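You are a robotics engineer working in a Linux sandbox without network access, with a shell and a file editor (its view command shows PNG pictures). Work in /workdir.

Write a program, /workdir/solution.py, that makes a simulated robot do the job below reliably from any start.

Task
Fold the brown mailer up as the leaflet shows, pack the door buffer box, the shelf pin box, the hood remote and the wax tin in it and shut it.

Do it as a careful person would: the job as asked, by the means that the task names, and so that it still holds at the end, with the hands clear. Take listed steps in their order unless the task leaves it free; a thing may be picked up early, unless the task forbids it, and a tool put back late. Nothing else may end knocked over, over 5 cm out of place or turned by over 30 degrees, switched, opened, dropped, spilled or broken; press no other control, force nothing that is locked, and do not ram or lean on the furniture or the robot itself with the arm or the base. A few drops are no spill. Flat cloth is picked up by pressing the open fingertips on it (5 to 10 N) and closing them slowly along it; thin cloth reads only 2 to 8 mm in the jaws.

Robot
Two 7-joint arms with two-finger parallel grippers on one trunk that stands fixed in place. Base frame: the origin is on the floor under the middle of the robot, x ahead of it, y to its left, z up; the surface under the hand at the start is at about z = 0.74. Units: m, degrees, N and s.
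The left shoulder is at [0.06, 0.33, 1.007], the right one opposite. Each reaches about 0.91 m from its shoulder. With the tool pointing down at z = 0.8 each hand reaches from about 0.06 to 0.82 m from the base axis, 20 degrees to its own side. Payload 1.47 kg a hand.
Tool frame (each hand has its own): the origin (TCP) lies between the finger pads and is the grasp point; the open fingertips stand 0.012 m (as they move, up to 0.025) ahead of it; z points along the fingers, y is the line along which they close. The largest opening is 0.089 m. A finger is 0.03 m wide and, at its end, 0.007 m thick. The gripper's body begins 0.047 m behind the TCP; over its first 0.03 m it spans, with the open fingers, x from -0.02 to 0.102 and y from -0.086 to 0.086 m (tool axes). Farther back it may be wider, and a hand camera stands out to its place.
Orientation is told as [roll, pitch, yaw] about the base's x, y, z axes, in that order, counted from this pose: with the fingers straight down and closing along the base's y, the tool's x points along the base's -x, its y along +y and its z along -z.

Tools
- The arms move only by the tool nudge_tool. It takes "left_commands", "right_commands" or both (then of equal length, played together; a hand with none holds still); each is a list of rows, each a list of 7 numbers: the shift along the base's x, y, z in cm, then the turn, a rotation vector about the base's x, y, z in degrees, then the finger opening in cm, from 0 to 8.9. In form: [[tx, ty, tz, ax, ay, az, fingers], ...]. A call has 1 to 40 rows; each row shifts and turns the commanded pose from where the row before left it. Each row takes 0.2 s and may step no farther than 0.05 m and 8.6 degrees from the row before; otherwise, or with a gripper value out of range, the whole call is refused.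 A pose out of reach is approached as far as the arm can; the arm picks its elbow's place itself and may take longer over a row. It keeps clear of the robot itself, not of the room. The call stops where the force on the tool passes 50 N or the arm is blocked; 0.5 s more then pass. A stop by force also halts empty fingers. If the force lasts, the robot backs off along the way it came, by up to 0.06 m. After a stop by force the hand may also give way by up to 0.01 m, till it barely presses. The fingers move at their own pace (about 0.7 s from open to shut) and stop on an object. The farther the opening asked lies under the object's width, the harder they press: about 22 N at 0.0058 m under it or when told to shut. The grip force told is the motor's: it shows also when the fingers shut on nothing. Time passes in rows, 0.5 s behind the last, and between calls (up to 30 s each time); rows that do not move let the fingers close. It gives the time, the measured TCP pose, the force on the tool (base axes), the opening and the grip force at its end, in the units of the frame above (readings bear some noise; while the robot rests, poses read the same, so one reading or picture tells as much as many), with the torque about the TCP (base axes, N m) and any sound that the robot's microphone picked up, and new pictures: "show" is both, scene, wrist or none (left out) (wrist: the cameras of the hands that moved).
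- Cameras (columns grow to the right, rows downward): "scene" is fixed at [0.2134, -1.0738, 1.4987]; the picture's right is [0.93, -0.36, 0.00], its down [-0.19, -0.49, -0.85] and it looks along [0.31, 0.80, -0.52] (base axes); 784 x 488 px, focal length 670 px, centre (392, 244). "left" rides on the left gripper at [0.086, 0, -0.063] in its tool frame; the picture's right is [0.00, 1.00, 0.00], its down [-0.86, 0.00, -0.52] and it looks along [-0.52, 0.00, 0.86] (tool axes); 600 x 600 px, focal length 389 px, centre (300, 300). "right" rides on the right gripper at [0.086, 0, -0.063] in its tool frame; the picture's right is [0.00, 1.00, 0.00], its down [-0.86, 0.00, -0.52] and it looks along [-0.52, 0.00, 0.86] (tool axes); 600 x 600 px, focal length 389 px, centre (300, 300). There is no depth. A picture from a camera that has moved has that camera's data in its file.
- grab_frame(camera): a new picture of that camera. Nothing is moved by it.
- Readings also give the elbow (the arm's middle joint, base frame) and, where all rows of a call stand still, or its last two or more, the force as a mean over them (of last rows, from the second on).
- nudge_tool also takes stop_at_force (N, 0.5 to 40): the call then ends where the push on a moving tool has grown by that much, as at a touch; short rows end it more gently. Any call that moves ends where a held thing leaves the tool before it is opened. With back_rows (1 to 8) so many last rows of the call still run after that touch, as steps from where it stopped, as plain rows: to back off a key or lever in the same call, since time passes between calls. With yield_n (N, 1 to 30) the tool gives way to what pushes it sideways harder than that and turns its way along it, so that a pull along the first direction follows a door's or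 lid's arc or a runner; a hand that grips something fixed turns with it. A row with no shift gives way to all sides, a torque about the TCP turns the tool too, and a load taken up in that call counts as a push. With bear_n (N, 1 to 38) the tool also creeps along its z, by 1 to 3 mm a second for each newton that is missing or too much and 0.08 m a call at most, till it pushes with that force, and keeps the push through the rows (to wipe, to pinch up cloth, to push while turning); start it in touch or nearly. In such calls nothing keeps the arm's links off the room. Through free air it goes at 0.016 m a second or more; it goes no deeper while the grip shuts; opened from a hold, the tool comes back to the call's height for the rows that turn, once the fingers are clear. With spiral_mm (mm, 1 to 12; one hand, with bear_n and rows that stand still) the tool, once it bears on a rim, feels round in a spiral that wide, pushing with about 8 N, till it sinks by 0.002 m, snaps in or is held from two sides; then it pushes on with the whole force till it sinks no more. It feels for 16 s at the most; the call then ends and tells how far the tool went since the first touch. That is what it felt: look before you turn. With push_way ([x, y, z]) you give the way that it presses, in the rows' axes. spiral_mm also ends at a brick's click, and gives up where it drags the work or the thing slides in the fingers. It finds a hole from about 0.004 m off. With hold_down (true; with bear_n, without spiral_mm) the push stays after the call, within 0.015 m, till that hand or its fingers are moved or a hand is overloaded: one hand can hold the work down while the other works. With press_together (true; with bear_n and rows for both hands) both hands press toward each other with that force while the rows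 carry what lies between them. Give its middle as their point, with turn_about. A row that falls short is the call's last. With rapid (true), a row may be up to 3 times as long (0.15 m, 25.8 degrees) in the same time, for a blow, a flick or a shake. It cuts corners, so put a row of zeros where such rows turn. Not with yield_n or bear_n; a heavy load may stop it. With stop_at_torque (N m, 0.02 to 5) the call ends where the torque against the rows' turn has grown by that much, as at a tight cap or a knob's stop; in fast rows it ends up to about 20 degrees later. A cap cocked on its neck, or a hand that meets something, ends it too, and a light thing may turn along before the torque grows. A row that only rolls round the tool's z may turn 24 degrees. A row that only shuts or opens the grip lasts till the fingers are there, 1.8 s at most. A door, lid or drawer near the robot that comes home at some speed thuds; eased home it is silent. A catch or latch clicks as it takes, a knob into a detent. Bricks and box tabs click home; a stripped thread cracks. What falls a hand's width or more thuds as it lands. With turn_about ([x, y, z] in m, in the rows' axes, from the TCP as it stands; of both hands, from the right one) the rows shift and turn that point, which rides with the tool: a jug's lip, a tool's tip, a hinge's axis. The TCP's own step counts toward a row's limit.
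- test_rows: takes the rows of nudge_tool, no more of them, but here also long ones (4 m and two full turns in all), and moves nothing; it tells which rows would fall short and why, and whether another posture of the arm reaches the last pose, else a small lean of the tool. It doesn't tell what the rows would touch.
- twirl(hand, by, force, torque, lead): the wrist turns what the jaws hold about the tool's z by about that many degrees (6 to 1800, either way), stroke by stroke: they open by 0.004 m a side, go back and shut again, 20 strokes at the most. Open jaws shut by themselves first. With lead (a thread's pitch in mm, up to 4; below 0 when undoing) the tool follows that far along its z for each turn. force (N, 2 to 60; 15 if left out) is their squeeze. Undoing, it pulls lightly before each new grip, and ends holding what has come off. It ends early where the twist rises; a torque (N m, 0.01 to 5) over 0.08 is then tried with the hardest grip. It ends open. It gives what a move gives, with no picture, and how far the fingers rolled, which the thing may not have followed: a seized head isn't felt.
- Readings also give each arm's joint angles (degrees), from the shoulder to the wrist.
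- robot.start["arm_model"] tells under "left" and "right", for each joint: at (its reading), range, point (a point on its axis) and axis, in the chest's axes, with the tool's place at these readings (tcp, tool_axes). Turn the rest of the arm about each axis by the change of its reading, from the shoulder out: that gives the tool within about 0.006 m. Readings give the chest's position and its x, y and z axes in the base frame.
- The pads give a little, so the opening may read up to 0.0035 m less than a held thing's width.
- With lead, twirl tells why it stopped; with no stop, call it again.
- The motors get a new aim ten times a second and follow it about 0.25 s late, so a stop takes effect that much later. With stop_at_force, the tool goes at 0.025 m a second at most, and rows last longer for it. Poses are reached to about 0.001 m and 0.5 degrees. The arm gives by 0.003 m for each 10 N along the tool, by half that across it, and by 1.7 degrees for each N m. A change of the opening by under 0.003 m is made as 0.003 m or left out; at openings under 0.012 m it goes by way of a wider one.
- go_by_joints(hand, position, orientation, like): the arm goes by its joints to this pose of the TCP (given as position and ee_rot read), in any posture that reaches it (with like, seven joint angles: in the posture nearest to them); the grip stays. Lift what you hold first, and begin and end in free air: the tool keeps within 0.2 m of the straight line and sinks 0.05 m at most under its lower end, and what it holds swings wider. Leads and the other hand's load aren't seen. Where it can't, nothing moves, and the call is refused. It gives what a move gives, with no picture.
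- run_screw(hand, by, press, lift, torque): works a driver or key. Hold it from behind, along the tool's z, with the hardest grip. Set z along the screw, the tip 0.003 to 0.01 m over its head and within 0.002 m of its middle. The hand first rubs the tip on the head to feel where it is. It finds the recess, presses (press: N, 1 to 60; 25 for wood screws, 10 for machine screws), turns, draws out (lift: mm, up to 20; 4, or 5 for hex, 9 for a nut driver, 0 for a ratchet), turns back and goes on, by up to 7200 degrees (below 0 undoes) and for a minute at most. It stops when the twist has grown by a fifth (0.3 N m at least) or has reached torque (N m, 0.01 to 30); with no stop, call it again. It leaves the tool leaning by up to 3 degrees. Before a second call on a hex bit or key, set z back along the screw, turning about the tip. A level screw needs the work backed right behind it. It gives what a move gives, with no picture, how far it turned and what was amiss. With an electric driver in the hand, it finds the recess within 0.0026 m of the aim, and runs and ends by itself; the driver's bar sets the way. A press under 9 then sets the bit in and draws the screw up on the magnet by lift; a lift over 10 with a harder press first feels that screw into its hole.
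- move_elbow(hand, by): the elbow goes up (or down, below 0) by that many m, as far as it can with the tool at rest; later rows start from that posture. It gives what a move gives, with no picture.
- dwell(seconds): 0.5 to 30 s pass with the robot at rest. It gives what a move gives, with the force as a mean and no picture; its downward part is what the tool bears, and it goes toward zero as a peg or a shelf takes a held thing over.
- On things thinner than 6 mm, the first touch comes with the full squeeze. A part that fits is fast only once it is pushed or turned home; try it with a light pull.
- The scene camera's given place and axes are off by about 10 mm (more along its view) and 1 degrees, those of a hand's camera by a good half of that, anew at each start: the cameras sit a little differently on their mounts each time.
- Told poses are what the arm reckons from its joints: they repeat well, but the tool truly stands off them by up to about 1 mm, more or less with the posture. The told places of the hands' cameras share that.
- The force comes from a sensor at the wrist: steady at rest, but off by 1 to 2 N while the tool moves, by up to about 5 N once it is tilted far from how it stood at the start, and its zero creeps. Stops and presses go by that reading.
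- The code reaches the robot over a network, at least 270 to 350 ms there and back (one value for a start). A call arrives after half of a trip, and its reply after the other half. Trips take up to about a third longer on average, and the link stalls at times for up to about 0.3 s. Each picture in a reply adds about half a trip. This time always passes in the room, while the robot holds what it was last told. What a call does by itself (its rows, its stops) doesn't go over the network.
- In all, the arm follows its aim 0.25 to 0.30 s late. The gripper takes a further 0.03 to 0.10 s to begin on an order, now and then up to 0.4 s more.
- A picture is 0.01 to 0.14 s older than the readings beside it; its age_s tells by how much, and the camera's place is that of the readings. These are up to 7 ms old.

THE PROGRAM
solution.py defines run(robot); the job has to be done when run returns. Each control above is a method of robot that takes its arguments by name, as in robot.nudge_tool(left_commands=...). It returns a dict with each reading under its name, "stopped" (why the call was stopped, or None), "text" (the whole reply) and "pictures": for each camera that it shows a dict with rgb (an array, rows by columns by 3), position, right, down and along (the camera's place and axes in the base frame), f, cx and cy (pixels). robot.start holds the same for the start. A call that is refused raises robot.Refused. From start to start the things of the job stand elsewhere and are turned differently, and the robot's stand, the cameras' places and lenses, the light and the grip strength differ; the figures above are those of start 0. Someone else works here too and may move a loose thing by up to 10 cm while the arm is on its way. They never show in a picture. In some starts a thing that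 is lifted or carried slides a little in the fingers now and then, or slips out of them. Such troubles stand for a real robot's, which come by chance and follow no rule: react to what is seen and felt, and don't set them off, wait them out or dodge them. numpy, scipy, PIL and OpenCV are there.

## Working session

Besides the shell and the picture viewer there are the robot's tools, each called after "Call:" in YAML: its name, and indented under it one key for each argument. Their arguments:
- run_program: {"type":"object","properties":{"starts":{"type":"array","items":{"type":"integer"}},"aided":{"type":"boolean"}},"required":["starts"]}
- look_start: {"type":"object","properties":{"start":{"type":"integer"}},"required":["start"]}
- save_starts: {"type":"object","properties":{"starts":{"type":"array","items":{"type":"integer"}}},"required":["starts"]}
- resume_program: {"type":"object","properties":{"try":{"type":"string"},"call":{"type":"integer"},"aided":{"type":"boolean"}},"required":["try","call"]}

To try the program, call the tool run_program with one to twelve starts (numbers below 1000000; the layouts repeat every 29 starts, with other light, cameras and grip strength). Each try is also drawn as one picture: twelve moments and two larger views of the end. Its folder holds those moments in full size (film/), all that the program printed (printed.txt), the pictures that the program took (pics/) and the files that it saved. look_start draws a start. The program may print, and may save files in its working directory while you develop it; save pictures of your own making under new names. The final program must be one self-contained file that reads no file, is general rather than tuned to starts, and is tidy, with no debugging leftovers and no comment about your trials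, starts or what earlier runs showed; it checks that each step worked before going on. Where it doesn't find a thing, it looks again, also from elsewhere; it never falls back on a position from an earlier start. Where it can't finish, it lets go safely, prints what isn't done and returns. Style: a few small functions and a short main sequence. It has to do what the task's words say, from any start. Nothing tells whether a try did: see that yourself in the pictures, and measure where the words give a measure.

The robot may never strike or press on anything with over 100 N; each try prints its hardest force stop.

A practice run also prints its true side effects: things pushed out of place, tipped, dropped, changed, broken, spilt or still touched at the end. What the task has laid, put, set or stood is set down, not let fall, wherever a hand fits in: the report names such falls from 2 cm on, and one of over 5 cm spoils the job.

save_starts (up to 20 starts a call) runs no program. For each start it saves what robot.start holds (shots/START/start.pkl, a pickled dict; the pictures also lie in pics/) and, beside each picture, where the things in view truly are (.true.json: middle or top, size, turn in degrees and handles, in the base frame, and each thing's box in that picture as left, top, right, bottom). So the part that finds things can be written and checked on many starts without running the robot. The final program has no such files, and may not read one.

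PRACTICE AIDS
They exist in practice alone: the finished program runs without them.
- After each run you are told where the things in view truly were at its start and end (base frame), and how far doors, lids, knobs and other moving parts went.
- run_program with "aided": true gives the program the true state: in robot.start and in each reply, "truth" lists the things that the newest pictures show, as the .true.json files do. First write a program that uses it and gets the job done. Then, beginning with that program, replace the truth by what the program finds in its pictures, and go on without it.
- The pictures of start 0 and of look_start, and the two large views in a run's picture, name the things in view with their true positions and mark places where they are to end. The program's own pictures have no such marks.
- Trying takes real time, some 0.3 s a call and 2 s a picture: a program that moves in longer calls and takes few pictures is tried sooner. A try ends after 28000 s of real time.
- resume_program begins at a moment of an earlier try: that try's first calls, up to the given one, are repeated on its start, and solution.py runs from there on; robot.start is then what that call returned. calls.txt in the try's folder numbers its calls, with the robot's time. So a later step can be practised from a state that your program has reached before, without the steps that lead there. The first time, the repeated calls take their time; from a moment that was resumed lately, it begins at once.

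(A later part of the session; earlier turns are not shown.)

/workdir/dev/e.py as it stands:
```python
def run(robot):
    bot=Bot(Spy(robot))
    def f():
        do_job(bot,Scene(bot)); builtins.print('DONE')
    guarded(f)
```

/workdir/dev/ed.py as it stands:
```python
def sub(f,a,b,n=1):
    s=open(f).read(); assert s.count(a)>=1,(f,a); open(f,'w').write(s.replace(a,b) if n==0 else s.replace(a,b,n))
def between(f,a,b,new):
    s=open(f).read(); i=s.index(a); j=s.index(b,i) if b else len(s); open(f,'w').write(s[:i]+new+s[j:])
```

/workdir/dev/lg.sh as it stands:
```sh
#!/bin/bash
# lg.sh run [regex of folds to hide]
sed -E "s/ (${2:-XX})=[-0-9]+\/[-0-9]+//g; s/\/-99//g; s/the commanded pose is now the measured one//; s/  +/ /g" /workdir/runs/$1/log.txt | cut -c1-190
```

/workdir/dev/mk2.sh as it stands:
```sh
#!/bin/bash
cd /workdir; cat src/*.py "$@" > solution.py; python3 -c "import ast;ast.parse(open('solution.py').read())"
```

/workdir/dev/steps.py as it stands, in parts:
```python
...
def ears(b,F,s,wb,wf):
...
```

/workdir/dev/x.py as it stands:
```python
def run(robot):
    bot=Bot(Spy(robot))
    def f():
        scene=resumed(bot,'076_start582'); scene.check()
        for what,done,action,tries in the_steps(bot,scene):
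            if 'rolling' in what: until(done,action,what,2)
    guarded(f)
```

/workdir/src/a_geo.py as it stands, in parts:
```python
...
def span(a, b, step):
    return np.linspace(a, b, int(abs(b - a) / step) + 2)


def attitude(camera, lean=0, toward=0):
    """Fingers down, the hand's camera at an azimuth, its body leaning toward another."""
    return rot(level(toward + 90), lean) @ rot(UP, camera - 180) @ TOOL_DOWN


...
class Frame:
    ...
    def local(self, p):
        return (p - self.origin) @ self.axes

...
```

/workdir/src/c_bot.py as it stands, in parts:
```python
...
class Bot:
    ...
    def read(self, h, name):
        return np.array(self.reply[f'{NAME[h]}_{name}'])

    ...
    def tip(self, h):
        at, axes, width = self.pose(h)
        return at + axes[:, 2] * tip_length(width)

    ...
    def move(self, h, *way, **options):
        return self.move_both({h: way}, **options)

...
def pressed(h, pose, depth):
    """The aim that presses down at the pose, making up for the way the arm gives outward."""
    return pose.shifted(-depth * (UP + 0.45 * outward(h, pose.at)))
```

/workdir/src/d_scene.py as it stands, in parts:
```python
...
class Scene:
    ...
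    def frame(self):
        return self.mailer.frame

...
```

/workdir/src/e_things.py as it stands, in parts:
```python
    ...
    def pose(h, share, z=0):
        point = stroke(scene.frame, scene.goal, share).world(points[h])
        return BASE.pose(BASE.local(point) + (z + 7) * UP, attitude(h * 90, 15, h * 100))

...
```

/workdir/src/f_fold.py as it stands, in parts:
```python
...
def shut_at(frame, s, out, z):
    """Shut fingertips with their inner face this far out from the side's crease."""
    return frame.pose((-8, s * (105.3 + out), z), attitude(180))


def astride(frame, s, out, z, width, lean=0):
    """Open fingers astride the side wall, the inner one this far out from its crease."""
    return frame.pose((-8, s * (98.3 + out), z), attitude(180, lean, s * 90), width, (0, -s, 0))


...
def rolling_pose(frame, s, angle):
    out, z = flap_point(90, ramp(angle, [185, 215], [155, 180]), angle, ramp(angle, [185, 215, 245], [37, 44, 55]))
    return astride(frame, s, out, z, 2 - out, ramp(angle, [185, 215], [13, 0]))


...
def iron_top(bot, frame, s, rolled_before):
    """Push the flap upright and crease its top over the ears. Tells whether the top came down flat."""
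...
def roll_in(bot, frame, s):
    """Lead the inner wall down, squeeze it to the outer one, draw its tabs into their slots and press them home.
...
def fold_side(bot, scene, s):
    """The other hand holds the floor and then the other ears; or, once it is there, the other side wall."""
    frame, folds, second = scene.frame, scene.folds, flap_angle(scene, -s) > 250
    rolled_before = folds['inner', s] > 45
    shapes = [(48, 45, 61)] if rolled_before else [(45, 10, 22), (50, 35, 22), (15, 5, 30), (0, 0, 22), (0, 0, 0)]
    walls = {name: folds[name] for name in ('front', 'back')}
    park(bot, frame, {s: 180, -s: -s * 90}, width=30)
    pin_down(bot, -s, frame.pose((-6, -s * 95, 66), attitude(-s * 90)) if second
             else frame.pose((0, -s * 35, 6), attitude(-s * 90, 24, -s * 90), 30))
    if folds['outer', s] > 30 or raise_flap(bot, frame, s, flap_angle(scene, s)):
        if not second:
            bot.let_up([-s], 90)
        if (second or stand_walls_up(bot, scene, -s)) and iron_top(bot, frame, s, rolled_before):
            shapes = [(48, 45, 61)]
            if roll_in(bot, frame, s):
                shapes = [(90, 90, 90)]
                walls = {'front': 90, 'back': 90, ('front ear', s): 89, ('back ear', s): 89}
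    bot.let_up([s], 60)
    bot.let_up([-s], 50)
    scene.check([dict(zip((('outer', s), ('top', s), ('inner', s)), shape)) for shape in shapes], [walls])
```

```bash
cd /workdir; cat dev/tr.sh; dev/tr.sh 078_start582 7 40 '' 'feL|beL|oL|toL|iL|l' | cut -c1-220
```

```text
#!/bin/bash
# tr.sh run from to [q]
awk -v a=$2 -v b=$3 '$1>=a && $1<=b' /workdir/runs/$1/trace.txt | if [ -z "$4" ]; then sed 's/ q\[[^]]*\]//g'; else cat; fi | sed -E 's/ t[0-9]+ / /; s/stopped in r/STOP/; s/<[a-z_]*//; s/\.[0-9]*//g' | sed -E "s/ (${5:-XX})=-?[0-9]+//g" | cut -c1-210
7 travel |L [-15 255 105] F[-0 1 -0] w30 |R [-14 -255 106] F[-0 0 0] w30 T[-0 1] -0 toR=41 iR=60 oR=51 feR=80 f=70 b=66
8 come_down |L [-1 35 20] F[-1 1 -0] w30 T[-0 1] -0 f=70 b=66 toR=41 feR=80
9 touch |L [-0 35 11] F[-0 1 -0] w30 T[-0 1] -0 f=70 b=66 toR=41 feR=80
10 touch STOP |L [-0 35 8] F[-0 1 -0] w30 T[-0 1] -0 f=70 b=66 toR=41 feR=80
11 bear |L [-0 35 7] F[-0 -1 24] w32 T[-0 1] -0 f=70 b=66 toR=41 feR=80
12 let_up STOP |L [-0 35 8] F[-0 1 1] w30 T[-0 1] -0 f=70 b=66 toR=41 feR=80
13 let_up |L [-0 35 96] F[-1 1 -0] w30 T[-0 1] -0 f=70 b=66 toR=41 iR=60
14 draw_ears |L [-0 99 87] F[-0 0 -0] w89 T[-0 1] -0 f=70 b=66 toR=41
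15 touch |L [0 99 73] F[-0 0 -0] w89 T[-0 1] -0 f=70 b=66 toR=41
16 touch STOP |L [0 100 65] F[-0 1 0] w89 T[-0 1] -0 f=70 b=65 toR=41
17 draw_ears |L [-0 92 54] F[-0 1 4] w26 T[-0 1] -0 f=85 b=83 toR=41
19 draw_ears |L [-0 96 86] F[-0 0 -0] w89 T[-0 1] -0 f=70 b=66 toR=41
20 touch |L [0 96 71] F[-0 0 -0] w89 T[-0 1] -0 f=70 b=66 toR=41
21 touch STOP |L [0 96 65] F[-0 1 0] w89 T[-0 1] -0 f=70 b=66 toR=41
22 draw_ears |L [0 91 50] F[-0 1 7] w14 T[0 0] -0 b=89 f=87 toR=41
24 iron_top |l [0 91 50] F[-0 0 7] w14 |R [-8 -195 80] F[0 -0 -0] w0 T[0 0] -0 toR=41 iR=60 oR=46 b=89 f=87
25 iron_top |l [0 91 49] F[-0 2 5] w14 |R [-7 -90 66] F[0 -3 -0] w0 T[-0 18] -0 toR=41 oR=90 iR=60 feR=90 beR=90 f=88 b=89
26 iron_top |l [-0 91 49] F[0 0 3] w14 |R [-11 -88 55] F[0 -0 -0] w0 T[-2 23] -2 toR=41 oR=90 iR=60 feR=90 beR=90 f=88 b=89
27 iron_top |l [-0 91 49] F[0 0 4] w14 |R [-7 -90 65] F[0 -0 -0] w0 T[-2 24] -2 toR=41 iR=60 oR=82 feR=89 beR=89 f=88 b=88
28 roll_in |R [-3 -80 33] F[-6 -5 28] w44 T[2 57] -1 iR=73 toR=38 oR=48 feR=80 beR=68 f=70 b=67
29 roll_in STOP |R [-6 -95 18] F[-0 0 0] w30 T[1 67] -1 iR=77 toR=42 oR=5 beR=59 feR=80 f=70 b=67
30 grip |R [-5 -95 19] F[-0 -0 0] w30 T[0 67] -1 iR=76 toR=42 oR=2 beR=60 feR=80 f=70 b=66
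31 grip |R [-5 -95 24] F[0 -0 0] w66 T[3 82] -2 toR=52 iR=79 oR=6 f=70 b=64 beR=68 feR=80
32 roll_in |R [-5 -95 136] F[0 0 -0] w65 T[4 93] -3 f=70 b=64 iR=59 feR=80 beR=68 toR=41 oR=18
33 let_up |R [-5 -95 135] F[0 0 -0] w65 T[4 93] -3 f=70 b=64 iR=59 feR=80 beR=68 toR=41 oR=18
34 let_up |R [-5 -95 196] F[0 0 -0] w65 T[4 93] -3 f=70 b=64 feR=80 beR=68 oR=18 iR=59
35 let_up |L [-1 92 46] F[-0 0 0] w14 T[4 93] -3 f=70 b=64 feR=80 beR=68 oR=18 iR=59
36 let_up |L [-1 92 96] F[-0 0 -0] w15 T[4 93] -3 f=70 b=64 feR=80 beR=68 iR=59
37 travel |L [8 254 238] F[-0 0 -0] w89 |R [16 -255 236] F[0 0 -0] w86 T[4 93] -3 iR=59 f=70 b=64
40 travel |L [133 225 152] F[-0 1 -0] w89 T[-1 0] 0 b=64 iR=59 f=70
```

View /workdir/runs/078_start582/film.png

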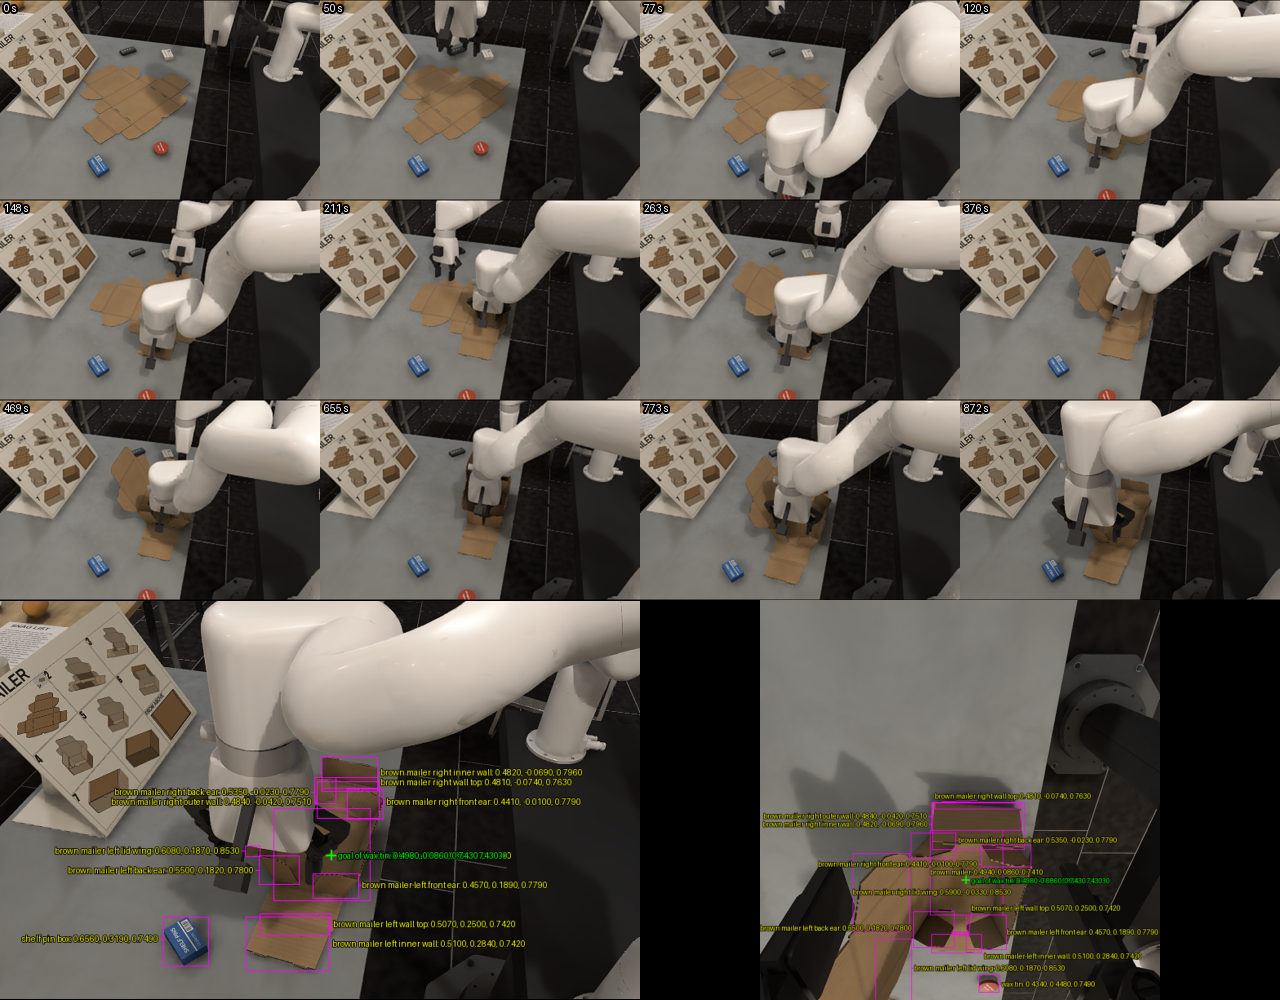

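```bash
cd /workdir; python3 - <<'E'
exec(open('dev/ed.py').read())
between('src/f_fold.py','def iron_top(','def roll_in(','''def iron_top(bot, frame, s, rolled_before):
    """Push the flap upright and crease its top over the ears. Tells whether the top came down flat."""
    *way, last = ([(75, 30), (40, 42), (6, 57), (2, 65), (-2, 70), (-8, 69.5), (-11, 67), (-13, 66)] if rolled_before
                  else [(-2, 79), (-8, 75), (-14, 70), (-16, 66), (-19, 66)])
    bot.move(s, shut_at(frame, s, 90, 79))
    bot.move(s, *[shut_at(frame, s, *at) for at in way], step=5)
    bot.move(s, pressed(s, shut_at(frame, s, *last), 11), step=3)
    height = frame.local(bot.tip(s))[2]
    bot.move(s, shut_at(frame, s, -15, 65), step=6)
    return 61 < height < 67.5 + rolled_before


''')
E
cat dev/ed.py; grep -n "def iron_top" -A16 src/f_fold.py; dev/mk2.sh dev/log.py dev/x.py
```

```text
def sub(f,a,b,n=1):
    s=open(f).read(); assert s.count(a)>=1,(f,a); open(f,'w').write(s.replace(a,b) if n==0 else s.replace(a,b,n))
def between(f,a,b,new):
    s=open(f).read(); i=s.index(a); j=s.index(b,i) if b else len(s); open(f,'w').write(s[:i]+new+s[j:])
252:def iron_top(bot, frame, s, rolled_before):
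253-    """Push the flap upright and crease its top over the ears. Tells whether the top came down flat."""
254-    *way, last = ([(75, 30), (40, 42), (6, 57), (2, 65), (-2, 70), (-8, 69.5), (-11, 67), (-13, 66)] if rolled_before
255-                  else [(-2, 79), (-8, 75), (-14, 70), (-16, 66), (-19, 66)])
256-    bot.move(s, shut_at(frame, s, 90, 79))
257-    bot.move(s, *[shut_at(frame, s, *at) for at in way], step=5)
258-    bot.move(s, pressed(s, shut_at(frame, s, *last), 11), step=3)
259-    height = frame.local(bot.tip(s))[2]
260-    bot.move(s, shut_at(frame, s, -15, 65), step=6)
261-    return 61 < height < 67.5 + rolled_before
262-
263-
264-def roll_in(bot, frame, s):
265-    """Lead the inner wall down, squeeze it to the outer one, draw its tabs into their slots and press them home.
266-    Tells whether they clicked."""
267-    bot.move(s, astride(frame, s, -30, 70, 70), astride(frame, s, -30, 69, 70, 13),
268-             *[rolling_pose(frame, s, a) for a in span(185, 245, 6)], step=6, turn=4)
```

Call:
resume_program:
  try: "076_start582"
  call: 231
  aided: true

```text
start 582: the program ran to its end; ended at 808 s after 78 calls; force stops 0; side effects: none; picture: runs/079_start582/film.png
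truly, at the start (base frame, m): brown mailer middle [0.597, -0.004, 0.741], turned -122.0 degrees; door buffer box middle [0.566, -0.354, 0.748], turned -64.0 degrees; brown mailer inside top [0.601, -0.006, 0.743], turned -122.0 degrees; shelf pin box middle [0.645, 0.301, 0.749], turned -39.0 degrees; hood remote middle [0.758, -0.341, 0.748], turned 136.0 degrees; wax tin middle [0.475, 0.198, 0.749], turned 122.0 degrees; brown mailer right inner wall middle [0.491, -0.172, 0.741], turned to 0.0 degrees (shut 90.0, open 0.0); brown mailer right wall top middle [0.509, -0.143, 0.741], turned to 0.0 degrees (shut 90.0, open 0.0); brown mailer right outer wall middle [0.528, -0.113, 0.741], turned to -0.0 degrees (shut 90.0, open 0.0); brown mailer right front ear middle [0.457, -0.058, 0.741], turned to -0.0 degrees (shut 90.0, open 0.0); brown mailer right back ear middle [0.608, -0.154, 0.741], turned to 0.0 degrees (shut 90.0, open 0.0); brown mailer front wall middle [0.521, 0.045, 0.741], turned to 0.0 degrees (shut 90.0, open 0.0); brown mailer left front ear middle [0.587, 0.147, 0.741], turned to -0.0 degrees (shut 90.0, open 0.0); brown mailer right lid wing middle [0.69, -0.193, 0.741], turned to 0.0 degrees (shut 90.0, open 0.0); brown mailer back wall middle [0.674, -0.052, 0.741], turned to -0.0 degrees (shut 90.0, open 0.0)
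truly, at the end (base frame, m): brown mailer middle [0.489, 0.033, 0.741], turned -92.0 degrees; door buffer box middle [0.566, -0.354, 0.748], turned -64.0 degrees; brown mailer inside top [0.493, 0.032, 0.743], turned -92.0 degrees; shelf pin box middle [0.645, 0.301, 0.749], turned -39.0 degrees; hood remote middle [0.712, -0.34, 0.748], turned 137.0 degrees; wax tin middle [0.477, 0.387, 0.749], turned 122.0 degrees; brown mailer left lid wing middle [0.599, 0.139, 0.853], turned to 0.0 degrees (shut 90.0, open 0.0); brown mailer right lid wing middle [0.59, -0.081, 0.853], turned to 1.1 degrees (shut 90.0, open 0.0); brown mailer right wall top middle [0.484, -0.105, 0.794], turned to 40.9 degrees (shut 90.0, open 0.0); brown mailer right inner wall middle [0.485, -0.077, 0.812], turned to 59.3 degrees (shut 90.0, open 0.0); brown mailer left inner wall middle [0.496, 0.232, 0.742], turned to 0.1 degrees (shut 90.0, open 0.0); brown mailer left back ear middle [0.54, 0.131, 0.78], turned to 77.8 degrees (shut 90.0, open 0.0); brown mailer left front ear middle [0.447, 0.134, 0.779], turned to 78.4 degrees (shut 90.0, open 0.0); brown mailer left wall top middle [0.495, 0.197, 0.742], turned to -0.0 degrees (shut 90.0, open 0.0); brown mailer left outer wall middle [0.493, 0.162, 0.742], turned to 0.5 degrees (shut 90.0, open 0.0); brown mailer right outer wall middle [0.485, -0.085, 0.766], turned to 51.3 degrees (shut 90.0, open 0.0)
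truly, parts that move: brown mailer right inner wall turns from 90 (shut) to 0 (open) degrees: 0 at the start, 0 to 59.7 on the way, 59.3 at the end; brown mailer right wall top turns from 90 (shut) to 0 (open) degrees: 0 at the start, 0 to 41.1 on the way, 40.9 at the end; brown mailer right outer wall turns from 90 (shut) to 0 (open) degrees: -0 at the start, -0 to 90.4 on the way, 51.3 at the end; brown mailer right front ear turns from 90 (shut) to 0 (open) degrees: -0 at the start, -0 to 90 on the way, 80.5 at the end; brown mailer right back ear turns from 90 (shut) to 0 (open) degrees: 0 at the start, 0 to 90 on the way, 78.1 at the end; brown mailer front wall turns from 90 (shut) to 0 (open) degrees: 0 at the start, 0 to 91.4 on the way, 89.7 at the end; brown mailer left front ear turns from 90 (shut) to 0 (open) degrees: -0 at the start, -0 to 106.3 on the way, 78.4 at the end; brown mailer right lid wing turns from 90 (shut) to 0 (open) degrees: 0 at the start, 0 to 1.2 on the way, 1.1 at the end
FAILED
```

```bash
cd /workdir; dev/lg.sh 079_start582 | tail -30; dev/tr.sh 079_start582 22 40 '' 'feL|beL|oL|toL|iL|l|feR|beR' | cut -c1-200
```

```text
#3 F(488.0,-6.0,-1.0) 0.00 err[0. 0. 0.] f=70/70 b=66/66 beL=74/74 feR=80/80 beR=78/78 oR=51/51 toR=41/41 iR=60/60
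#6 F(488.1,-6.5,-0.6) 0.81 err[ 0.1 -0.5 0.4] f=68/70 b=67/66 feL=0/77 beL=80/74 feR=86 beR=80/78 oR=51/51 toR=39/41 iR=61/60
== 6 fold_side -1 t=584
 walls 87/84 83/84 [ 1.1 -2.1]
 walls 87/89 88/89 [ 0.8 -2.8]
 iron failed
#34 F(488.3,12.0,-1.3) 0.81 err[ 0.3 -1. 0.1] f=67/70 b=67/66 feL=0/78 beL=83/78 feR=87 beR=81 oR=50/51 toR=47/41 iR=64/59
#41 aside wax tin F(477.0,368.0,0.0) [476. 386.]
== 50 fold_side -1 t=710
 walls 87/86 83/83 [ 1.9 -1.2]
 walls 87/91 88/88 [ 2.5 -2. ]
 iron failed
#78 F(489.7,32.3,-2.0) 0.83 err[ 0.7 -0.7 0.1] f=67/70 b=67/66 feL=0/78 beL=84/78 feR=88 beR=81 oR=50/51 toR=47/41 iR=65/59
FAILED Failed('rolling the right wall in did not work') ['guarded:1659', 'f:1762']
22 draw_ears |L [-0 91 50] F[-0 0 5] w14 T[-0 -0] -0 b=89 f=89 toR=41
24 iron_top |l [-0 91 50] F[0 0 5] w14 |R [-8 -195 80] F[0 0 0] w0 T[-0 -0] -0 toR=41 iR=60 oR=46 b=89 f=89
25 iron_top |l [-0 92 50] F[-0 2 6] w14 |R [-9 -95 68] F[0 -4 0] w0 T[-0 12] -0 toR=41 oR=90 iR=60 f=89 b=89
26 iron_top |l [-1 91 49] F[-0 0 5] w14 |R [-13 -95 55] F[0 -1 -0] w0 T[-2 17] -1 toR=41 oR=90 iR=60 f=89 b=89
27 iron_top |l [-0 92 49] F[-0 2 5] w14 |R [-9 -91 65] F[-0 -1 -0] w0 T[-0 18] -0 toR=41 oR=90 iR=60 f=90 b=89
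28 let_up |l [-0 92 49] F[0 2 5] w14 |R [-9 -91 66] F[-0 -2 -0] w0 T[-0 18] -0 toR=41 oR=90 iR=60 f=90 b=89
29 let_up |l [-0 91 49] F[1 0 4] w14 |R [-9 -90 126] F[0 0 -0] w0 T[-0 19] -0 iR=59 toR=41 f=90 b=89
30 let_up |L [-0 91 50] F[0 1 2] w14 T[-0 19] -0 iR=59 toR=41 f=89 b=88
31 let_up |L [-2 91 98] F[-0 1 -0] w14 T[-0 19] -0 iR=59 toR=41 oR=51 f=70 b=66
32 travel |L [9 254 237] F[-0 0 -0] w89 |R [16 -254 237] F[0 0 -0] w89 T[-0 19] -0 toR=41 iR=59 oR=51 b=66 f=70
35 travel |L [-20 356 154] F[-0 0 -0] w89 T[-0 1] -0 toR=41 iR=59 oR=51 b=66 f=70
37 travel |L [-19 354 84] F[-0 0 0] w89 T[-0 1] -0 toR=41 iR=59 oR=51 f=70 b=66
39 travel |L [-19 355 36] F[-0 0 0] w72 T[-0 1] -0 toR=41 iR=59 oR=51 f=70 b=66
40 pick |L [-19 355 8] F[-0 1 -0] w72 T[-0 1] -0 toR=41 iR=59 oR=51 f=70 b=66
```

```bash
cd /workdir; python3 - <<'E'
exec(open('dev/ed.py').read())
f='src/f_fold.py'
between(f,'def iron_top(','def roll_in(','''def iron_top(bot, frame, s):
    """Push the flap upright, crease its top over the ears and open the fingers astride it.
    Tells whether the top came down flat."""
    bot.move(s, *[shut_at(frame, s, *at) for at in ((-2, 79), (-8, 75), (-14, 70), (-16, 66))], step=5)
    bot.move(s, pressed(s, shut_at(frame, s, -19, 66), 11), step=3)
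    flat = frame.local(bot.tip(s))[2] < 67.5
    bot.move(s, shut_at(frame, s, -15, 65), step=6)
    if flat:
        bot.move(s, astride(frame, s, -30, 70, 70), astride(frame, s, -30, 69, 70, 13), step=6, turn=4)
    return flat


def catch_flap(bot, frame, s):
    """Stand a flap that has been rolled before up again, between the open fingers."""
    above, *way = [frame.pose((-8, s * (98.3 + out), z), attitude(180, 20, s * 90), 80, (0, s, 0))
                   for out, z in ((65, 110), (65, 40), (30, 50), (2, 54))]
    bot.move(s, above)
    return bot.move(s, *way, step=8)


''')
sub(f,'''    bot.move(s, astride(frame, s, -30, 70, 70), astride(frame, s, -30, 69, 70, 13),
             *[rolling_pose(frame, s, a) for a in span(185, 245, 6)], step=6, turn=4)''','''    bot.move(s, *[rolling_pose(frame, s, a) for a in span(185, 245, 6)], step=6, turn=4)''')
sub(f,"and iron_top(bot, frame, s, rolled_before):","and (catch_flap if rolled_before else iron_top)(bot, frame, s):")
E
sed -n '/^def fold_side/,$p' src/f_fold.py
```

```text
def fold_side(bot, scene, s):
    """The other hand holds the floor and then the other ears; or, once it is there, the other side wall."""
    frame, folds, second = scene.frame, scene.folds, flap_angle(scene, -s) > 250
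    rolled_before = folds['inner', s] > 45
    shapes = [(48, 45, 61)] if rolled_before else [(45, 10, 22), (50, 35, 22), (15, 5, 30), (0, 0, 22), (0, 0, 0)]
    walls = {name: folds[name] for name in ('front', 'back')}
    park(bot, frame, {s: 180, -s: -s * 90}, width=30)
    pin_down(bot, -s, frame.pose((-6, -s * 95, 66), attitude(-s * 90)) if second
             else frame.pose((0, -s * 35, 6), attitude(-s * 90, 24, -s * 90), 30))
    if folds['outer', s] > 30 or raise_flap(bot, frame, s, flap_angle(scene, s)):
        if not second:
            bot.let_up([-s], 90)
        if (second or stand_walls_up(bot, scene, -s)) and (catch_flap if rolled_before else iron_top)(bot, frame, s):
            shapes = [(48, 45, 61)]
            if roll_in(bot, frame, s):
                shapes = [(90, 90, 90)]
                walls = {'front': 90, 'back': 90, ('front ear', s): 89, ('back ear', s): 89}
    bot.let_up([s], 60)
    bot.let_up([-s], 50)
    scene.check([dict(zip((('outer', s), ('top', s), ('inner', s)), shape)) for shape in shapes], [walls])
```

```bash
cd /workdir; python3 - <<'E'
exec(open('dev/ed.py').read())
f='src/f_fold.py'
sub(f,'''    Tells whether the top came down flat."""
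''','''    Tells whether the top came down flat."""
    bot.move(s, shut_at(frame, s, 90, 79))
''')
E
dev/mk2.sh dev/log.py dev/x.py
```

```text
(no output)
```

Call:
resume_program:
  try: "076_start582"
  call: 231
  aided: true

```text
start 582: the program ran to its end; ended at 822 s after 82 calls; force stops 0; side effects: none; picture: runs/080_start582/film.png
truly, at the start (base frame, m): brown mailer middle [0.597, -0.004, 0.741], turned -122.0 degrees; door buffer box middle [0.566, -0.354, 0.748], turned -64.0 degrees; brown mailer inside top [0.601, -0.006, 0.743], turned -122.0 degrees; shelf pin box middle [0.645, 0.301, 0.749], turned -39.0 degrees; hood remote middle [0.758, -0.341, 0.748], turned 136.0 degrees; wax tin middle [0.475, 0.198, 0.749], turned 122.0 degrees; brown mailer right inner wall middle [0.491, -0.172, 0.741], turned to 0.0 degrees (shut 90.0, open 0.0); brown mailer right wall top middle [0.509, -0.143, 0.741], turned to 0.0 degrees (shut 90.0, open 0.0); brown mailer right outer wall middle [0.528, -0.113, 0.741], turned to -0.0 degrees (shut 90.0, open 0.0); brown mailer right front ear middle [0.457, -0.058, 0.741], turned to -0.0 degrees (shut 90.0, open 0.0); brown mailer right back ear middle [0.608, -0.154, 0.741], turned to 0.0 degrees (shut 90.0, open 0.0); brown mailer front wall middle [0.521, 0.045, 0.741], turned to 0.0 degrees (shut 90.0, open 0.0); brown mailer left front ear middle [0.587, 0.147, 0.741], turned to -0.0 degrees (shut 90.0, open 0.0); brown mailer right lid wing middle [0.69, -0.193, 0.741], turned to 0.0 degrees (shut 90.0, open 0.0); brown mailer back wall middle [0.674, -0.052, 0.741], turned to -0.0 degrees (shut 90.0, open 0.0)
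truly, at the end (base frame, m): brown mailer middle [0.488, -0.008, 0.741], turned -90.0 degrees; door buffer box middle [0.566, -0.354, 0.748], turned -64.0 degrees; brown mailer inside top [0.492, -0.008, 0.743], turned -90.0 degrees; shelf pin box middle [0.645, 0.301, 0.749], turned -39.0 degrees; hood remote middle [0.712, -0.34, 0.748], turned 137.0 degrees; wax tin middle [0.476, 0.369, 0.749], turned 122.0 degrees; brown mailer right lid wing middle [0.593, -0.119, 0.853], turned to 1.1 degrees (shut 90.0, open 0.0); brown mailer left lid wing middle [0.595, 0.101, 0.853], turned to 0.0 degrees (shut 90.0, open 0.0); brown mailer right wall top middle [0.487, -0.148, 0.793], turned to 41.1 degrees (shut 90.0, open 0.0); brown mailer right inner wall middle [0.487, -0.119, 0.807], turned to 69.1 degrees (shut 90.0, open 0.0); brown mailer left inner wall middle [0.49, 0.191, 0.742], turned to 0.0 degrees (shut 90.0, open 0.0); brown mailer right outer wall middle [0.487, -0.127, 0.765], turned to 49.1 degrees (shut 90.0, open 0.0); brown mailer right back ear middle [0.535, -0.109, 0.78], turned to 78.1 degrees (shut 90.0, open 0.0); brown mailer left wall top middle [0.49, 0.157, 0.742], turned to -0.0 degrees (shut 90.0, open 0.0); brown mailer left back ear middle [0.537, 0.092, 0.78], turned to 77.8 degrees (shut 90.0, open 0.0); brown mailer left front ear middle [0.444, 0.093, 0.779], turned to 78.3 degrees (shut 90.0, open 0.0)
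truly, parts that move: brown mailer right inner wall turns from 90 (shut) to 0 (open) degrees: 0 at the start, 0 to 116.1 on the way, 69.1 at the end; brown mailer right wall top turns from 90 (shut) to 0 (open) degrees: 0 at the start, 0 to 65.3 on the way, 41.1 at the end; brown mailer right outer wall turns from 90 (shut) to 0 (open) degrees: -0 at the start, -0 to 90.2 on the way, 49.1 at the end; brown mailer right front ear turns from 90 (shut) to 0 (open) degrees: -0 at the start, -0 to 89.8 on the way, 80.5 at the end; brown mailer right back ear turns from 90 (shut) to 0 (open) degrees: 0 at the start, 0 to 89.8 on the way, 78.1 at the end; brown mailer front wall turns from 90 (shut) to 0 (open) degrees: 0 at the start, 0 to 92.3 on the way, 87.8 at the end; brown mailer left front ear turns from 90 (shut) to 0 (open) degrees: -0 at the start, -0 to 87.5 on the way, 78.3 at the end; brown mailer right lid wing turns from 90 (shut) to 0 (open) degrees: 0 at the start, 0 to 1.2 on the way, 1.1 at the end
FAILED
```

```bash
cd /workdir; dev/lg.sh 080_start582 | tail -30; dev/tr.sh 080_start582 22 40 '' 'feL|beL|oL|toL|iL|l|feR|beR' | cut -c1-200
```

```text
#3 F(488.0,-6.0,-1.0) 0.00 err[0. 0. 0.] f=70/70 b=66/66 beL=74/74 feR=80/80 beR=78/78 oR=51/51 toR=41/41 iR=60/60
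#6 F(488.1,-6.5,-0.6) 0.81 err[ 0.1 -0.5 0.4] f=68/70 b=67/66 feL=0/77 beL=80/74 feR=86 beR=80/78 oR=51/51 toR=39/41 iR=61/60
== 6 fold_side -1 t=584
 walls 87/82 82/82 [ 0.5 -1.5]
 walls 87/92 87/88 [ 1.5 -2.7]
 roll_in False
#44 F(487.6,-7.8,-0.7) 0.82 err[0.6 0.2 0.3] f=67/70 b=67/66 feL=0/78 beL=84/77 feR=87 beR=79/78 oR=50/50 toR=47/41 iR=64/67
== 44 fold_side -1 t=704
 walls 87/85 84/84 [ 1.2 -2.2]
 walls 87/88 88/89 [ 1.5 -3.2]
 roll_in False
#82 F(489.0,-7.7,-0.4) 0.82 err[ 1. 0.3 -0.4] f=67/70 b=67/66 feL=0/78 beL=85/78 feR=87 beR=78/78 oR=49/49 toR=47/41 iR=65/69
FAILED Failed('rolling the right wall in did not work') ['guarded:1667', 'f:1770']
22 draw_ears |L [-1 91 49] F[-0 1 5] w14 T[-0 0] -0 f=92 b=88 toR=41
24 catch_flap |l [-1 91 49] F[-0 1 5] w14 |R [-7 -125 124] F[0 -0 -0] w80 T[-0 0] -0 iR=60 toR=41 f=92 oR=46 b=88
25 catch_flap |l [-1 91 49] F[-0 1 5] w14 |R [-7 -62 68] F[0 -1 0] w80 T[-0 0] -0 iR=60 toR=41 oR=88 f=92 b=88
26 roll_in |l [-1 90 50] F[-0 1 6] w14 |R [-7 -83 16] F[0 0 0] w33 T[-1 4] -0 iR=96 oR=88 toR=60 f=91 b=88
27 roll_in |l [-2 90 50] F[-0 0 5] w14 |R [-7 -94 14] F[-0 2 -0] w9 T[-1 0] -0 iR=115 oR=90 toR=65 f=91 b=88
28 grip |l [-2 90 50] F[-0 0 5] w14 |R [-7 -94 14] F[-0 1 -0] w9 T[-1 0] -0 iR=115 oR=90 toR=65 f=91 b=88
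29 roll_in |l [-2 90 50] F[0 0 5] w14 |R [-7 -95 12] F[2 -0 15] w9 T[-1 0] -0 iR=115 oR=90 toR=65 f=91 b=88
30 roll_in |l [-2 90 50] F[-0 1 5] w14 |R [-8 -95 12] F[1 0 2] w9 T[-1 0] -0 iR=115 oR=90 toR=65 f=91 b=88
31 grip |l [-2 90 49] F[-0 0 5] w14 |R [-9 -95 13] F[-0 0 -0] w44 T[-1 0] -0 oR=89 iR=99 toR=62 f=91 b=88
32 roll_in |l [-2 90 49] F[-0 0 4] w14 |R [-9 -96 124] F[0 0 -0] w44 T[-1 -1] -0 iR=67 toR=41 f=92 b=88
33 grip |l [-2 91 49] F[-0 0 4] w14 |R [-8 -96 124] F[0 0 -0] w0 T[-1 -1] -0 iR=67 toR=41 f=92 b=88
34 roll_in |l [-2 91 49] F[0 0 4] w14 |R [-8 -95 80] F[-0 0 -0] w0 T[-1 -1] -0 iR=67 toR=41 oR=50 f=92 b=88
35 roll_in |l [-2 91 49] F[-0 0 4] w14 |R [-7 -95 67] F[-0 -0 0] w0 T[-1 -1] -0 iR=74 toR=44 oR=50 f=92 b=88
36 roll_in |l [-2 91 49] F[0 0 4] w14 |R [-8 -94 64] F[-0 -2 36] w0 T[-1 -1] -0 iR=79 toR=42 oR=50 f=92 b=88
37 let_up |l [-2 91 49] F[-0 1 4] w14 |R [-5 -94 69] F[0 -0 0] w0 T[-1 -1] -0 iR=75 toR=42 oR=50 f=92 b=88
38 let_up |l [-2 91 49] F[0 1 4] w14 |R [-9 -94 124] F[0 0 -0] w0 T[-1 -1] -0 iR=67 toR=41 f=92 b=88
39 let_up |L [-2 91 49] F[-0 1 2] w14 T[-1 -1] -0 iR=67 toR=41 f=91 b=88
40 let_up |L [-1 91 98] F[-0 1 -0] w14 T[-1 -1] -0 iR=67 toR=41 oR=50 f=70 b=66
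```

```bash
cd /workdir; dev/mk2.sh dev/log.py dev/e.py; cp -r src /tmp/src_081
```

```text
(no output)
```

Call:
run_program:
  starts: [599,600,601,602,603,604,605,606,607,608,609,610]
  aided: true

```text
start 599: the program ran to its end; ended at 1268 s after 467 calls; force stops 0; side effects: none; picture: runs/081_start599/film.png
truly, at the start (base frame, m): brown mailer middle [0.516, 0.009, 0.741], turned -106.0 degrees; door buffer box middle [0.564, -0.283, 0.748], turned -31.0 degrees; brown mailer inside top [0.52, 0.008, 0.743], turned -106.0 degrees; shelf pin box middle [0.519, 0.371, 0.749], turned -179.0 degrees; hood remote middle [0.833, -0.191, 0.748], turned -49.0 degrees; wax tin middle [0.588, 0.299, 0.749], turned 160.0 degrees; brown mailer right wall top middle [0.472, -0.149, 0.741], turned to 0.0 degrees (shut 90.0, open 0.0); brown mailer right inner wall middle [0.463, -0.182, 0.741], turned to 0.0 degrees (shut 90.0, open 0.0); brown mailer right outer wall middle [0.481, -0.116, 0.741], turned to -0.0 degrees (shut 90.0, open 0.0); brown mailer right front ear middle [0.398, -0.083, 0.741], turned to -0.0 degrees (shut 90.0, open 0.0); brown mailer right back ear middle [0.57, -0.131, 0.741], turned to 0.0 degrees (shut 90.0, open 0.0); brown mailer front wall middle [0.43, 0.034, 0.741], turned to 0.0 degrees (shut 90.0, open 0.0); brown mailer back wall middle [0.604, -0.015, 0.741], turned to -0.0 degrees (shut 90.0, open 0.0); brown mailer right lid wing middle [0.66, -0.145, 0.741], turned to 0.0 degrees (shut 90.0, open 0.0); brown mailer left front ear middle [0.463, 0.15, 0.741], turned to -0.0 degrees (shut 90.0, open 0.0); brown mailer left inner wall middle [0.57, 0.201, 0.741], turned to 0.0 degrees (shut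 90.0, open 0.0)
truly, at the end (base frame, m): brown mailer right wall top middle [0.489, -0.088, 0.804], turned to 93.0 degrees (shut 90.0, open 0.0); brown mailer right outer wall middle [0.489, -0.092, 0.773], turned to 89.6 degrees (shut 90.0, open 0.0); brown mailer right lid wing middle [0.489, -0.08, 0.781], turned to 89.0 degrees (shut 90.0, open 0.0); brown mailer right inner wall middle [0.489, -0.084, 0.773], turned to 86.3 degrees (shut 90.0, open 0.0); brown mailer lid middle [0.49, 0.007, 0.804], turned to 89.1 degrees (shut 90.0, open 0.0); brown mailer left wall top middle [0.489, 0.102, 0.804], turned to 91.5 degrees (shut 90.0, open 0.0); brown mailer tuck flap middle [0.433, 0.007, 0.776], turned to 90.5 degrees (shut 90.0, open 0.0); brown mailer front wall middle [0.43, 0.007, 0.773], turned to 89.4 degrees (shut 90.0, open 0.0); brown mailer back wall middle [0.548, 0.007, 0.773], turned to 91.0 degrees (shut 90.0, open 0.0); brown mailer left lid wing middle [0.489, 0.094, 0.781], turned to 89.0 degrees (shut 90.0, open 0.0); brown mailer left outer wall middle [0.489, 0.105, 0.773], turned to 89.6 degrees (shut 90.0, open 0.0); brown mailer left inner wall middle [0.489, 0.098, 0.773], turned to 87.9 degrees (shut 90.0, open 0.0)
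truly, parts that move: brown mailer right wall top turns from 90 (shut) to 0 (open) degrees: 0 at the start, -0.1 to 98.4 on the way, 93 at the end; brown mailer right inner wall turns from 90 (shut) to 0 (open) degrees: 0 at the start, 0 to 109.5 on the way, 86.3 at the end; brown mailer right outer wall turns from 90 (shut) to 0 (open) degrees: -0 at the start, -0 to 90.4 on the way, 89.6 at the end; brown mailer right front ear turns from 90 (shut) to 0 (open) degrees: -0 at the start, -1.1 to 135 on the way, 89.5 at the end; brown mailer right back ear turns from 90 (shut) to 0 (open) degrees: 0 at the start, -1.1 to 130.4 on the way, 89.5 at the end; brown mailer front wall turns from 90 (shut) to 0 (open) degrees: 0 at the start, 0 to 134.6 on the way, 89.4 at the end; brown mailer back wall turns from 90 (shut) to 0 (open) degrees: -0 at the start, -0 to 91 on the way, 91 at the end; brown mailer right lid wing turns from 90 (shut) to 0 (open) degrees: 0 at the start, -0.8 to 164.7 on the way, 89 at the end
DONE

start 600: the program ran to its end; ended at 986 s after 413 calls; force stops 0; side effects: none; picture: runs/081_start600/film.png
truly, at the start (base frame, m): brown mailer middle [0.572, 0.03, 0.741], turned -57.0 degrees; door buffer box middle [0.594, -0.308, 0.748], turned 4.0 degrees; brown mailer inside top [0.575, 0.032, 0.743], turned -57.0 degrees; shelf pin box middle [0.724, 0.306, 0.749], turned -48.0 degrees; hood remote middle [0.764, -0.203, 0.748], turned -152.0 degrees; wax tin middle [0.575, 0.267, 0.749], turned 145.0 degrees; brown mailer right inner wall middle [0.679, -0.138, 0.741], turned to 0.0 degrees (shut 90.0, open 0.0); brown mailer right front ear middle [0.562, -0.12, 0.741], turned to -0.0 degrees (shut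 90.0, open 0.0); brown mailer right wall top middle [0.66, -0.109, 0.741], turned to 0.0 degrees (shut 90.0, open 0.0); brown mailer right outer wall middle [0.642, -0.08, 0.741], turned to -0.0 degrees (shut 90.0, open 0.0); brown mailer right back ear middle [0.712, -0.024, 0.741], turned to 0.0 degrees (shut 90.0, open 0.0); brown mailer left inner wall middle [0.464, 0.198, 0.741], turned to 0.0 degrees (shut 90.0, open 0.0); brown mailer left wall top middle [0.483, 0.169, 0.741], turned to 0.0 degrees (shut 90.0, open 0.0); brown mailer left outer wall middle [0.502, 0.139, 0.741], turned to -0.0 degrees (shut 90.0, open 0.0); brown mailer front wall middle [0.496, -0.019, 0.741], turned to 0.0 degrees (shut 90.0, open 0.0); brown mailer left front ear middle [0.431, 0.084, 0.741], turned to -0.0 degrees (shut 90.0, open 0.0)
truly, at the end (base frame, m): brown mailer middle [0.696, -0.017, 0.741], turned -130.0 degrees; door buffer box middle [0.625, -0.312, 0.748], turned 4.0 degrees; brown mailer inside top [0.699, -0.019, 0.743], turned -130.0 degrees; shelf pin box middle [0.701, 0.32, 0.749], turned -48.0 degrees; hood remote middle [0.703, -0.269, 0.748], turned -152.0 degrees; wax tin middle [0.536, 0.321, 0.749], turned 145.0 degrees; brown mailer right lid wing middle [0.679, -0.147, 0.862], turned to 1.3 degrees (shut 90.0, open 0.0); brown mailer tuck flap middle [0.756, -0.068, 0.946], turned to -0.0 degrees (shut 90.0, open 0.0); brown mailer right wall top middle [0.634, -0.09, 0.805], turned to 75.3 degrees (shut 90.0, open 0.0); brown mailer lid middle [0.751, -0.063, 0.861], turned to 1.8 degrees (shut 90.0, open 0.0); brown mailer right back ear middle [0.662, -0.113, 0.775], turned to 89.8 degrees (shut 90.0, open 0.0); brown mailer right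 outer wall middle [0.632, -0.092, 0.773], turned to 89.7 degrees (shut 90.0, open 0.0); brown mailer right inner wall middle [0.637, -0.087, 0.775], turned to 103.8 degrees (shut 90.0, open 0.0); brown mailer left front ear middle [0.732, 0.083, 0.775], turned to 79.0 degrees (shut 90.0, open 0.0); brown mailer right front ear middle [0.606, -0.066, 0.775], turned to 89.7 degrees (shut 90.0, open 0.0); brown mailer back wall middle [0.744, -0.057, 0.773], turned to 83.0 degrees (shut 90.0, open 0.0)
truly, parts that move: brown mailer right inner wall turns from 90 (shut) to 0 (open) degrees: 0 at the start, 0 to 110.3 on the way, 103.8 at the end; brown mailer right front ear turns from 90 (shut) to 0 (open) degrees: -0 at the start, -0.4 to 139.7 on the way, 89.7 at the end; brown mailer right wall top turns from 90 (shut) to 0 (open) degrees: 0 at the start, -0.8 to 98 on the way, 75.3 at the end; brown mailer right outer wall turns from 90 (shut) to 0 (open) degrees: -0 at the start, -0 to 90.4 on the way, 89.7 at the end; brown mailer right back ear turns from 90 (shut) to 0 (open) degrees: 0 at the start, -1 to 136.2 on the way, 89.8 at the end; brown mailer left inner wall turns from 90 (shut) to 0 (open) degrees: 0 at the start, 0 to 0.1 on the way, 0.1 at the end; brown mailer left wall top turns from 90 (shut) to 0 (open) degrees: 0 at the start, -0.1 to 0 on the way, -0.1 at the end; brown mailer left outer wall turns from 90 (shut) to 0 (open) degrees: -0 at the start, -0 to 0.6 on the way, 0.3 at the end
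FAILED

start 601: the program ran to its end; ended at 1145 s after 455 calls; force stops 0; side effects: none; picture: runs/081_start601/film.png
truly, at the start (base frame, m): brown mailer middle [0.571, -0.006, 0.741], turned -109.0 degrees; door buffer box middle [0.501, -0.342, 0.748], turned -89.0 degrees; brown mailer inside top [0.575, -0.007, 0.743], turned -109.0 degrees; shelf pin box middle [0.791, 0.192, 0.749], turned -134.0 degrees; hood remote middle [0.631, -0.296, 0.748], turned -77.0 degrees; wax tin middle [0.674, 0.305, 0.749], turned -53.0 degrees; brown mailer right inner wall middle [0.505, -0.194, 0.741], turned to 0.0 degrees (shut 90.0, open 0.0); brown mailer right wall top middle [0.516, -0.161, 0.741], turned to 0.0 degrees (shut 90.0, open 0.0); brown mailer right back ear middle [0.615, -0.15, 0.741], turned to 0.0 degrees (shut 90.0, open 0.0); brown mailer right outer wall middle [0.528, -0.128, 0.741], turned to -0.0 degrees (shut 90.0, open 0.0); brown mailer right lid wing middle [0.704, -0.17, 0.741], turned to 0.0 degrees (shut 90.0, open 0.0); brown mailer right front ear middle [0.447, -0.091, 0.741], turned to -0.0 degrees (shut 90.0, open 0.0); brown mailer back wall middle [0.656, -0.036, 0.741], turned to -0.0 degrees (shut 90.0, open 0.0); brown mailer lid middle [0.74, -0.065, 0.741], turned to -0.0 degrees (shut 90.0, open 0.0); yellow t-shirt middle [0.645, 0.8, 0.742], its own corners (two of the hem, then the upper outer ends) [[0.454, 0.633, 0.742], [0.427, 0.933, 0.743], [0.726, 1.039, 0.743], [0.766, 0.58, 0.743]], the middle of its top edge [0.824, 0.816, 0.742], 100% lying open; brown mailer tuck flap middle [0.821, -0.094, 0.741], turned to -0.0 degrees (shut 90.0, open 0.0)
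truly, at the end (base frame, m): brown mailer middle [0.491, -0.006, 0.741], turned -90.0 degrees; brown mailer right wall top middle [0.491, -0.101, 0.804], turned to 92.8 degrees (shut 90.0, open 0.0); brown mailer right lid wing middle [0.49, -0.093, 0.783], turned to 88.9 degrees (shut 90.0, open 0.0); brown mailer right outer wall middle [0.491, -0.104, 0.773], turned to 89.6 degrees (shut 90.0, open 0.0); brown mailer lid middle [0.491, -0.006, 0.806], turned to 87.5 degrees (shut 90.0, open 0.0); brown mailer left wall top middle [0.491, 0.089, 0.804], turned to 94.9 degrees (shut 90.0, open 0.0); brown mailer tuck flap middle [0.435, -0.006, 0.779], turned to 92.1 degrees (shut 90.0, open 0.0); brown mailer front wall middle [0.432, -0.006, 0.773], turned to 89.2 degrees (shut 90.0, open 0.0); brown mailer back wall middle [0.55, -0.006, 0.773], turned to 91.2 degrees (shut 90.0, open 0.0); brown mailer left lid wing middle [0.49, 0.082, 0.783], turned to 88.0 degrees (shut 90.0, open 0.0); brown mailer left outer wall middle [0.491, 0.093, 0.773], turned to 89.6 degrees (shut 90.0, open 0.0); brown mailer left inner wall middle [0.491, 0.086, 0.773], turned to 85.5 degrees (shut 90.0, open 0.0)
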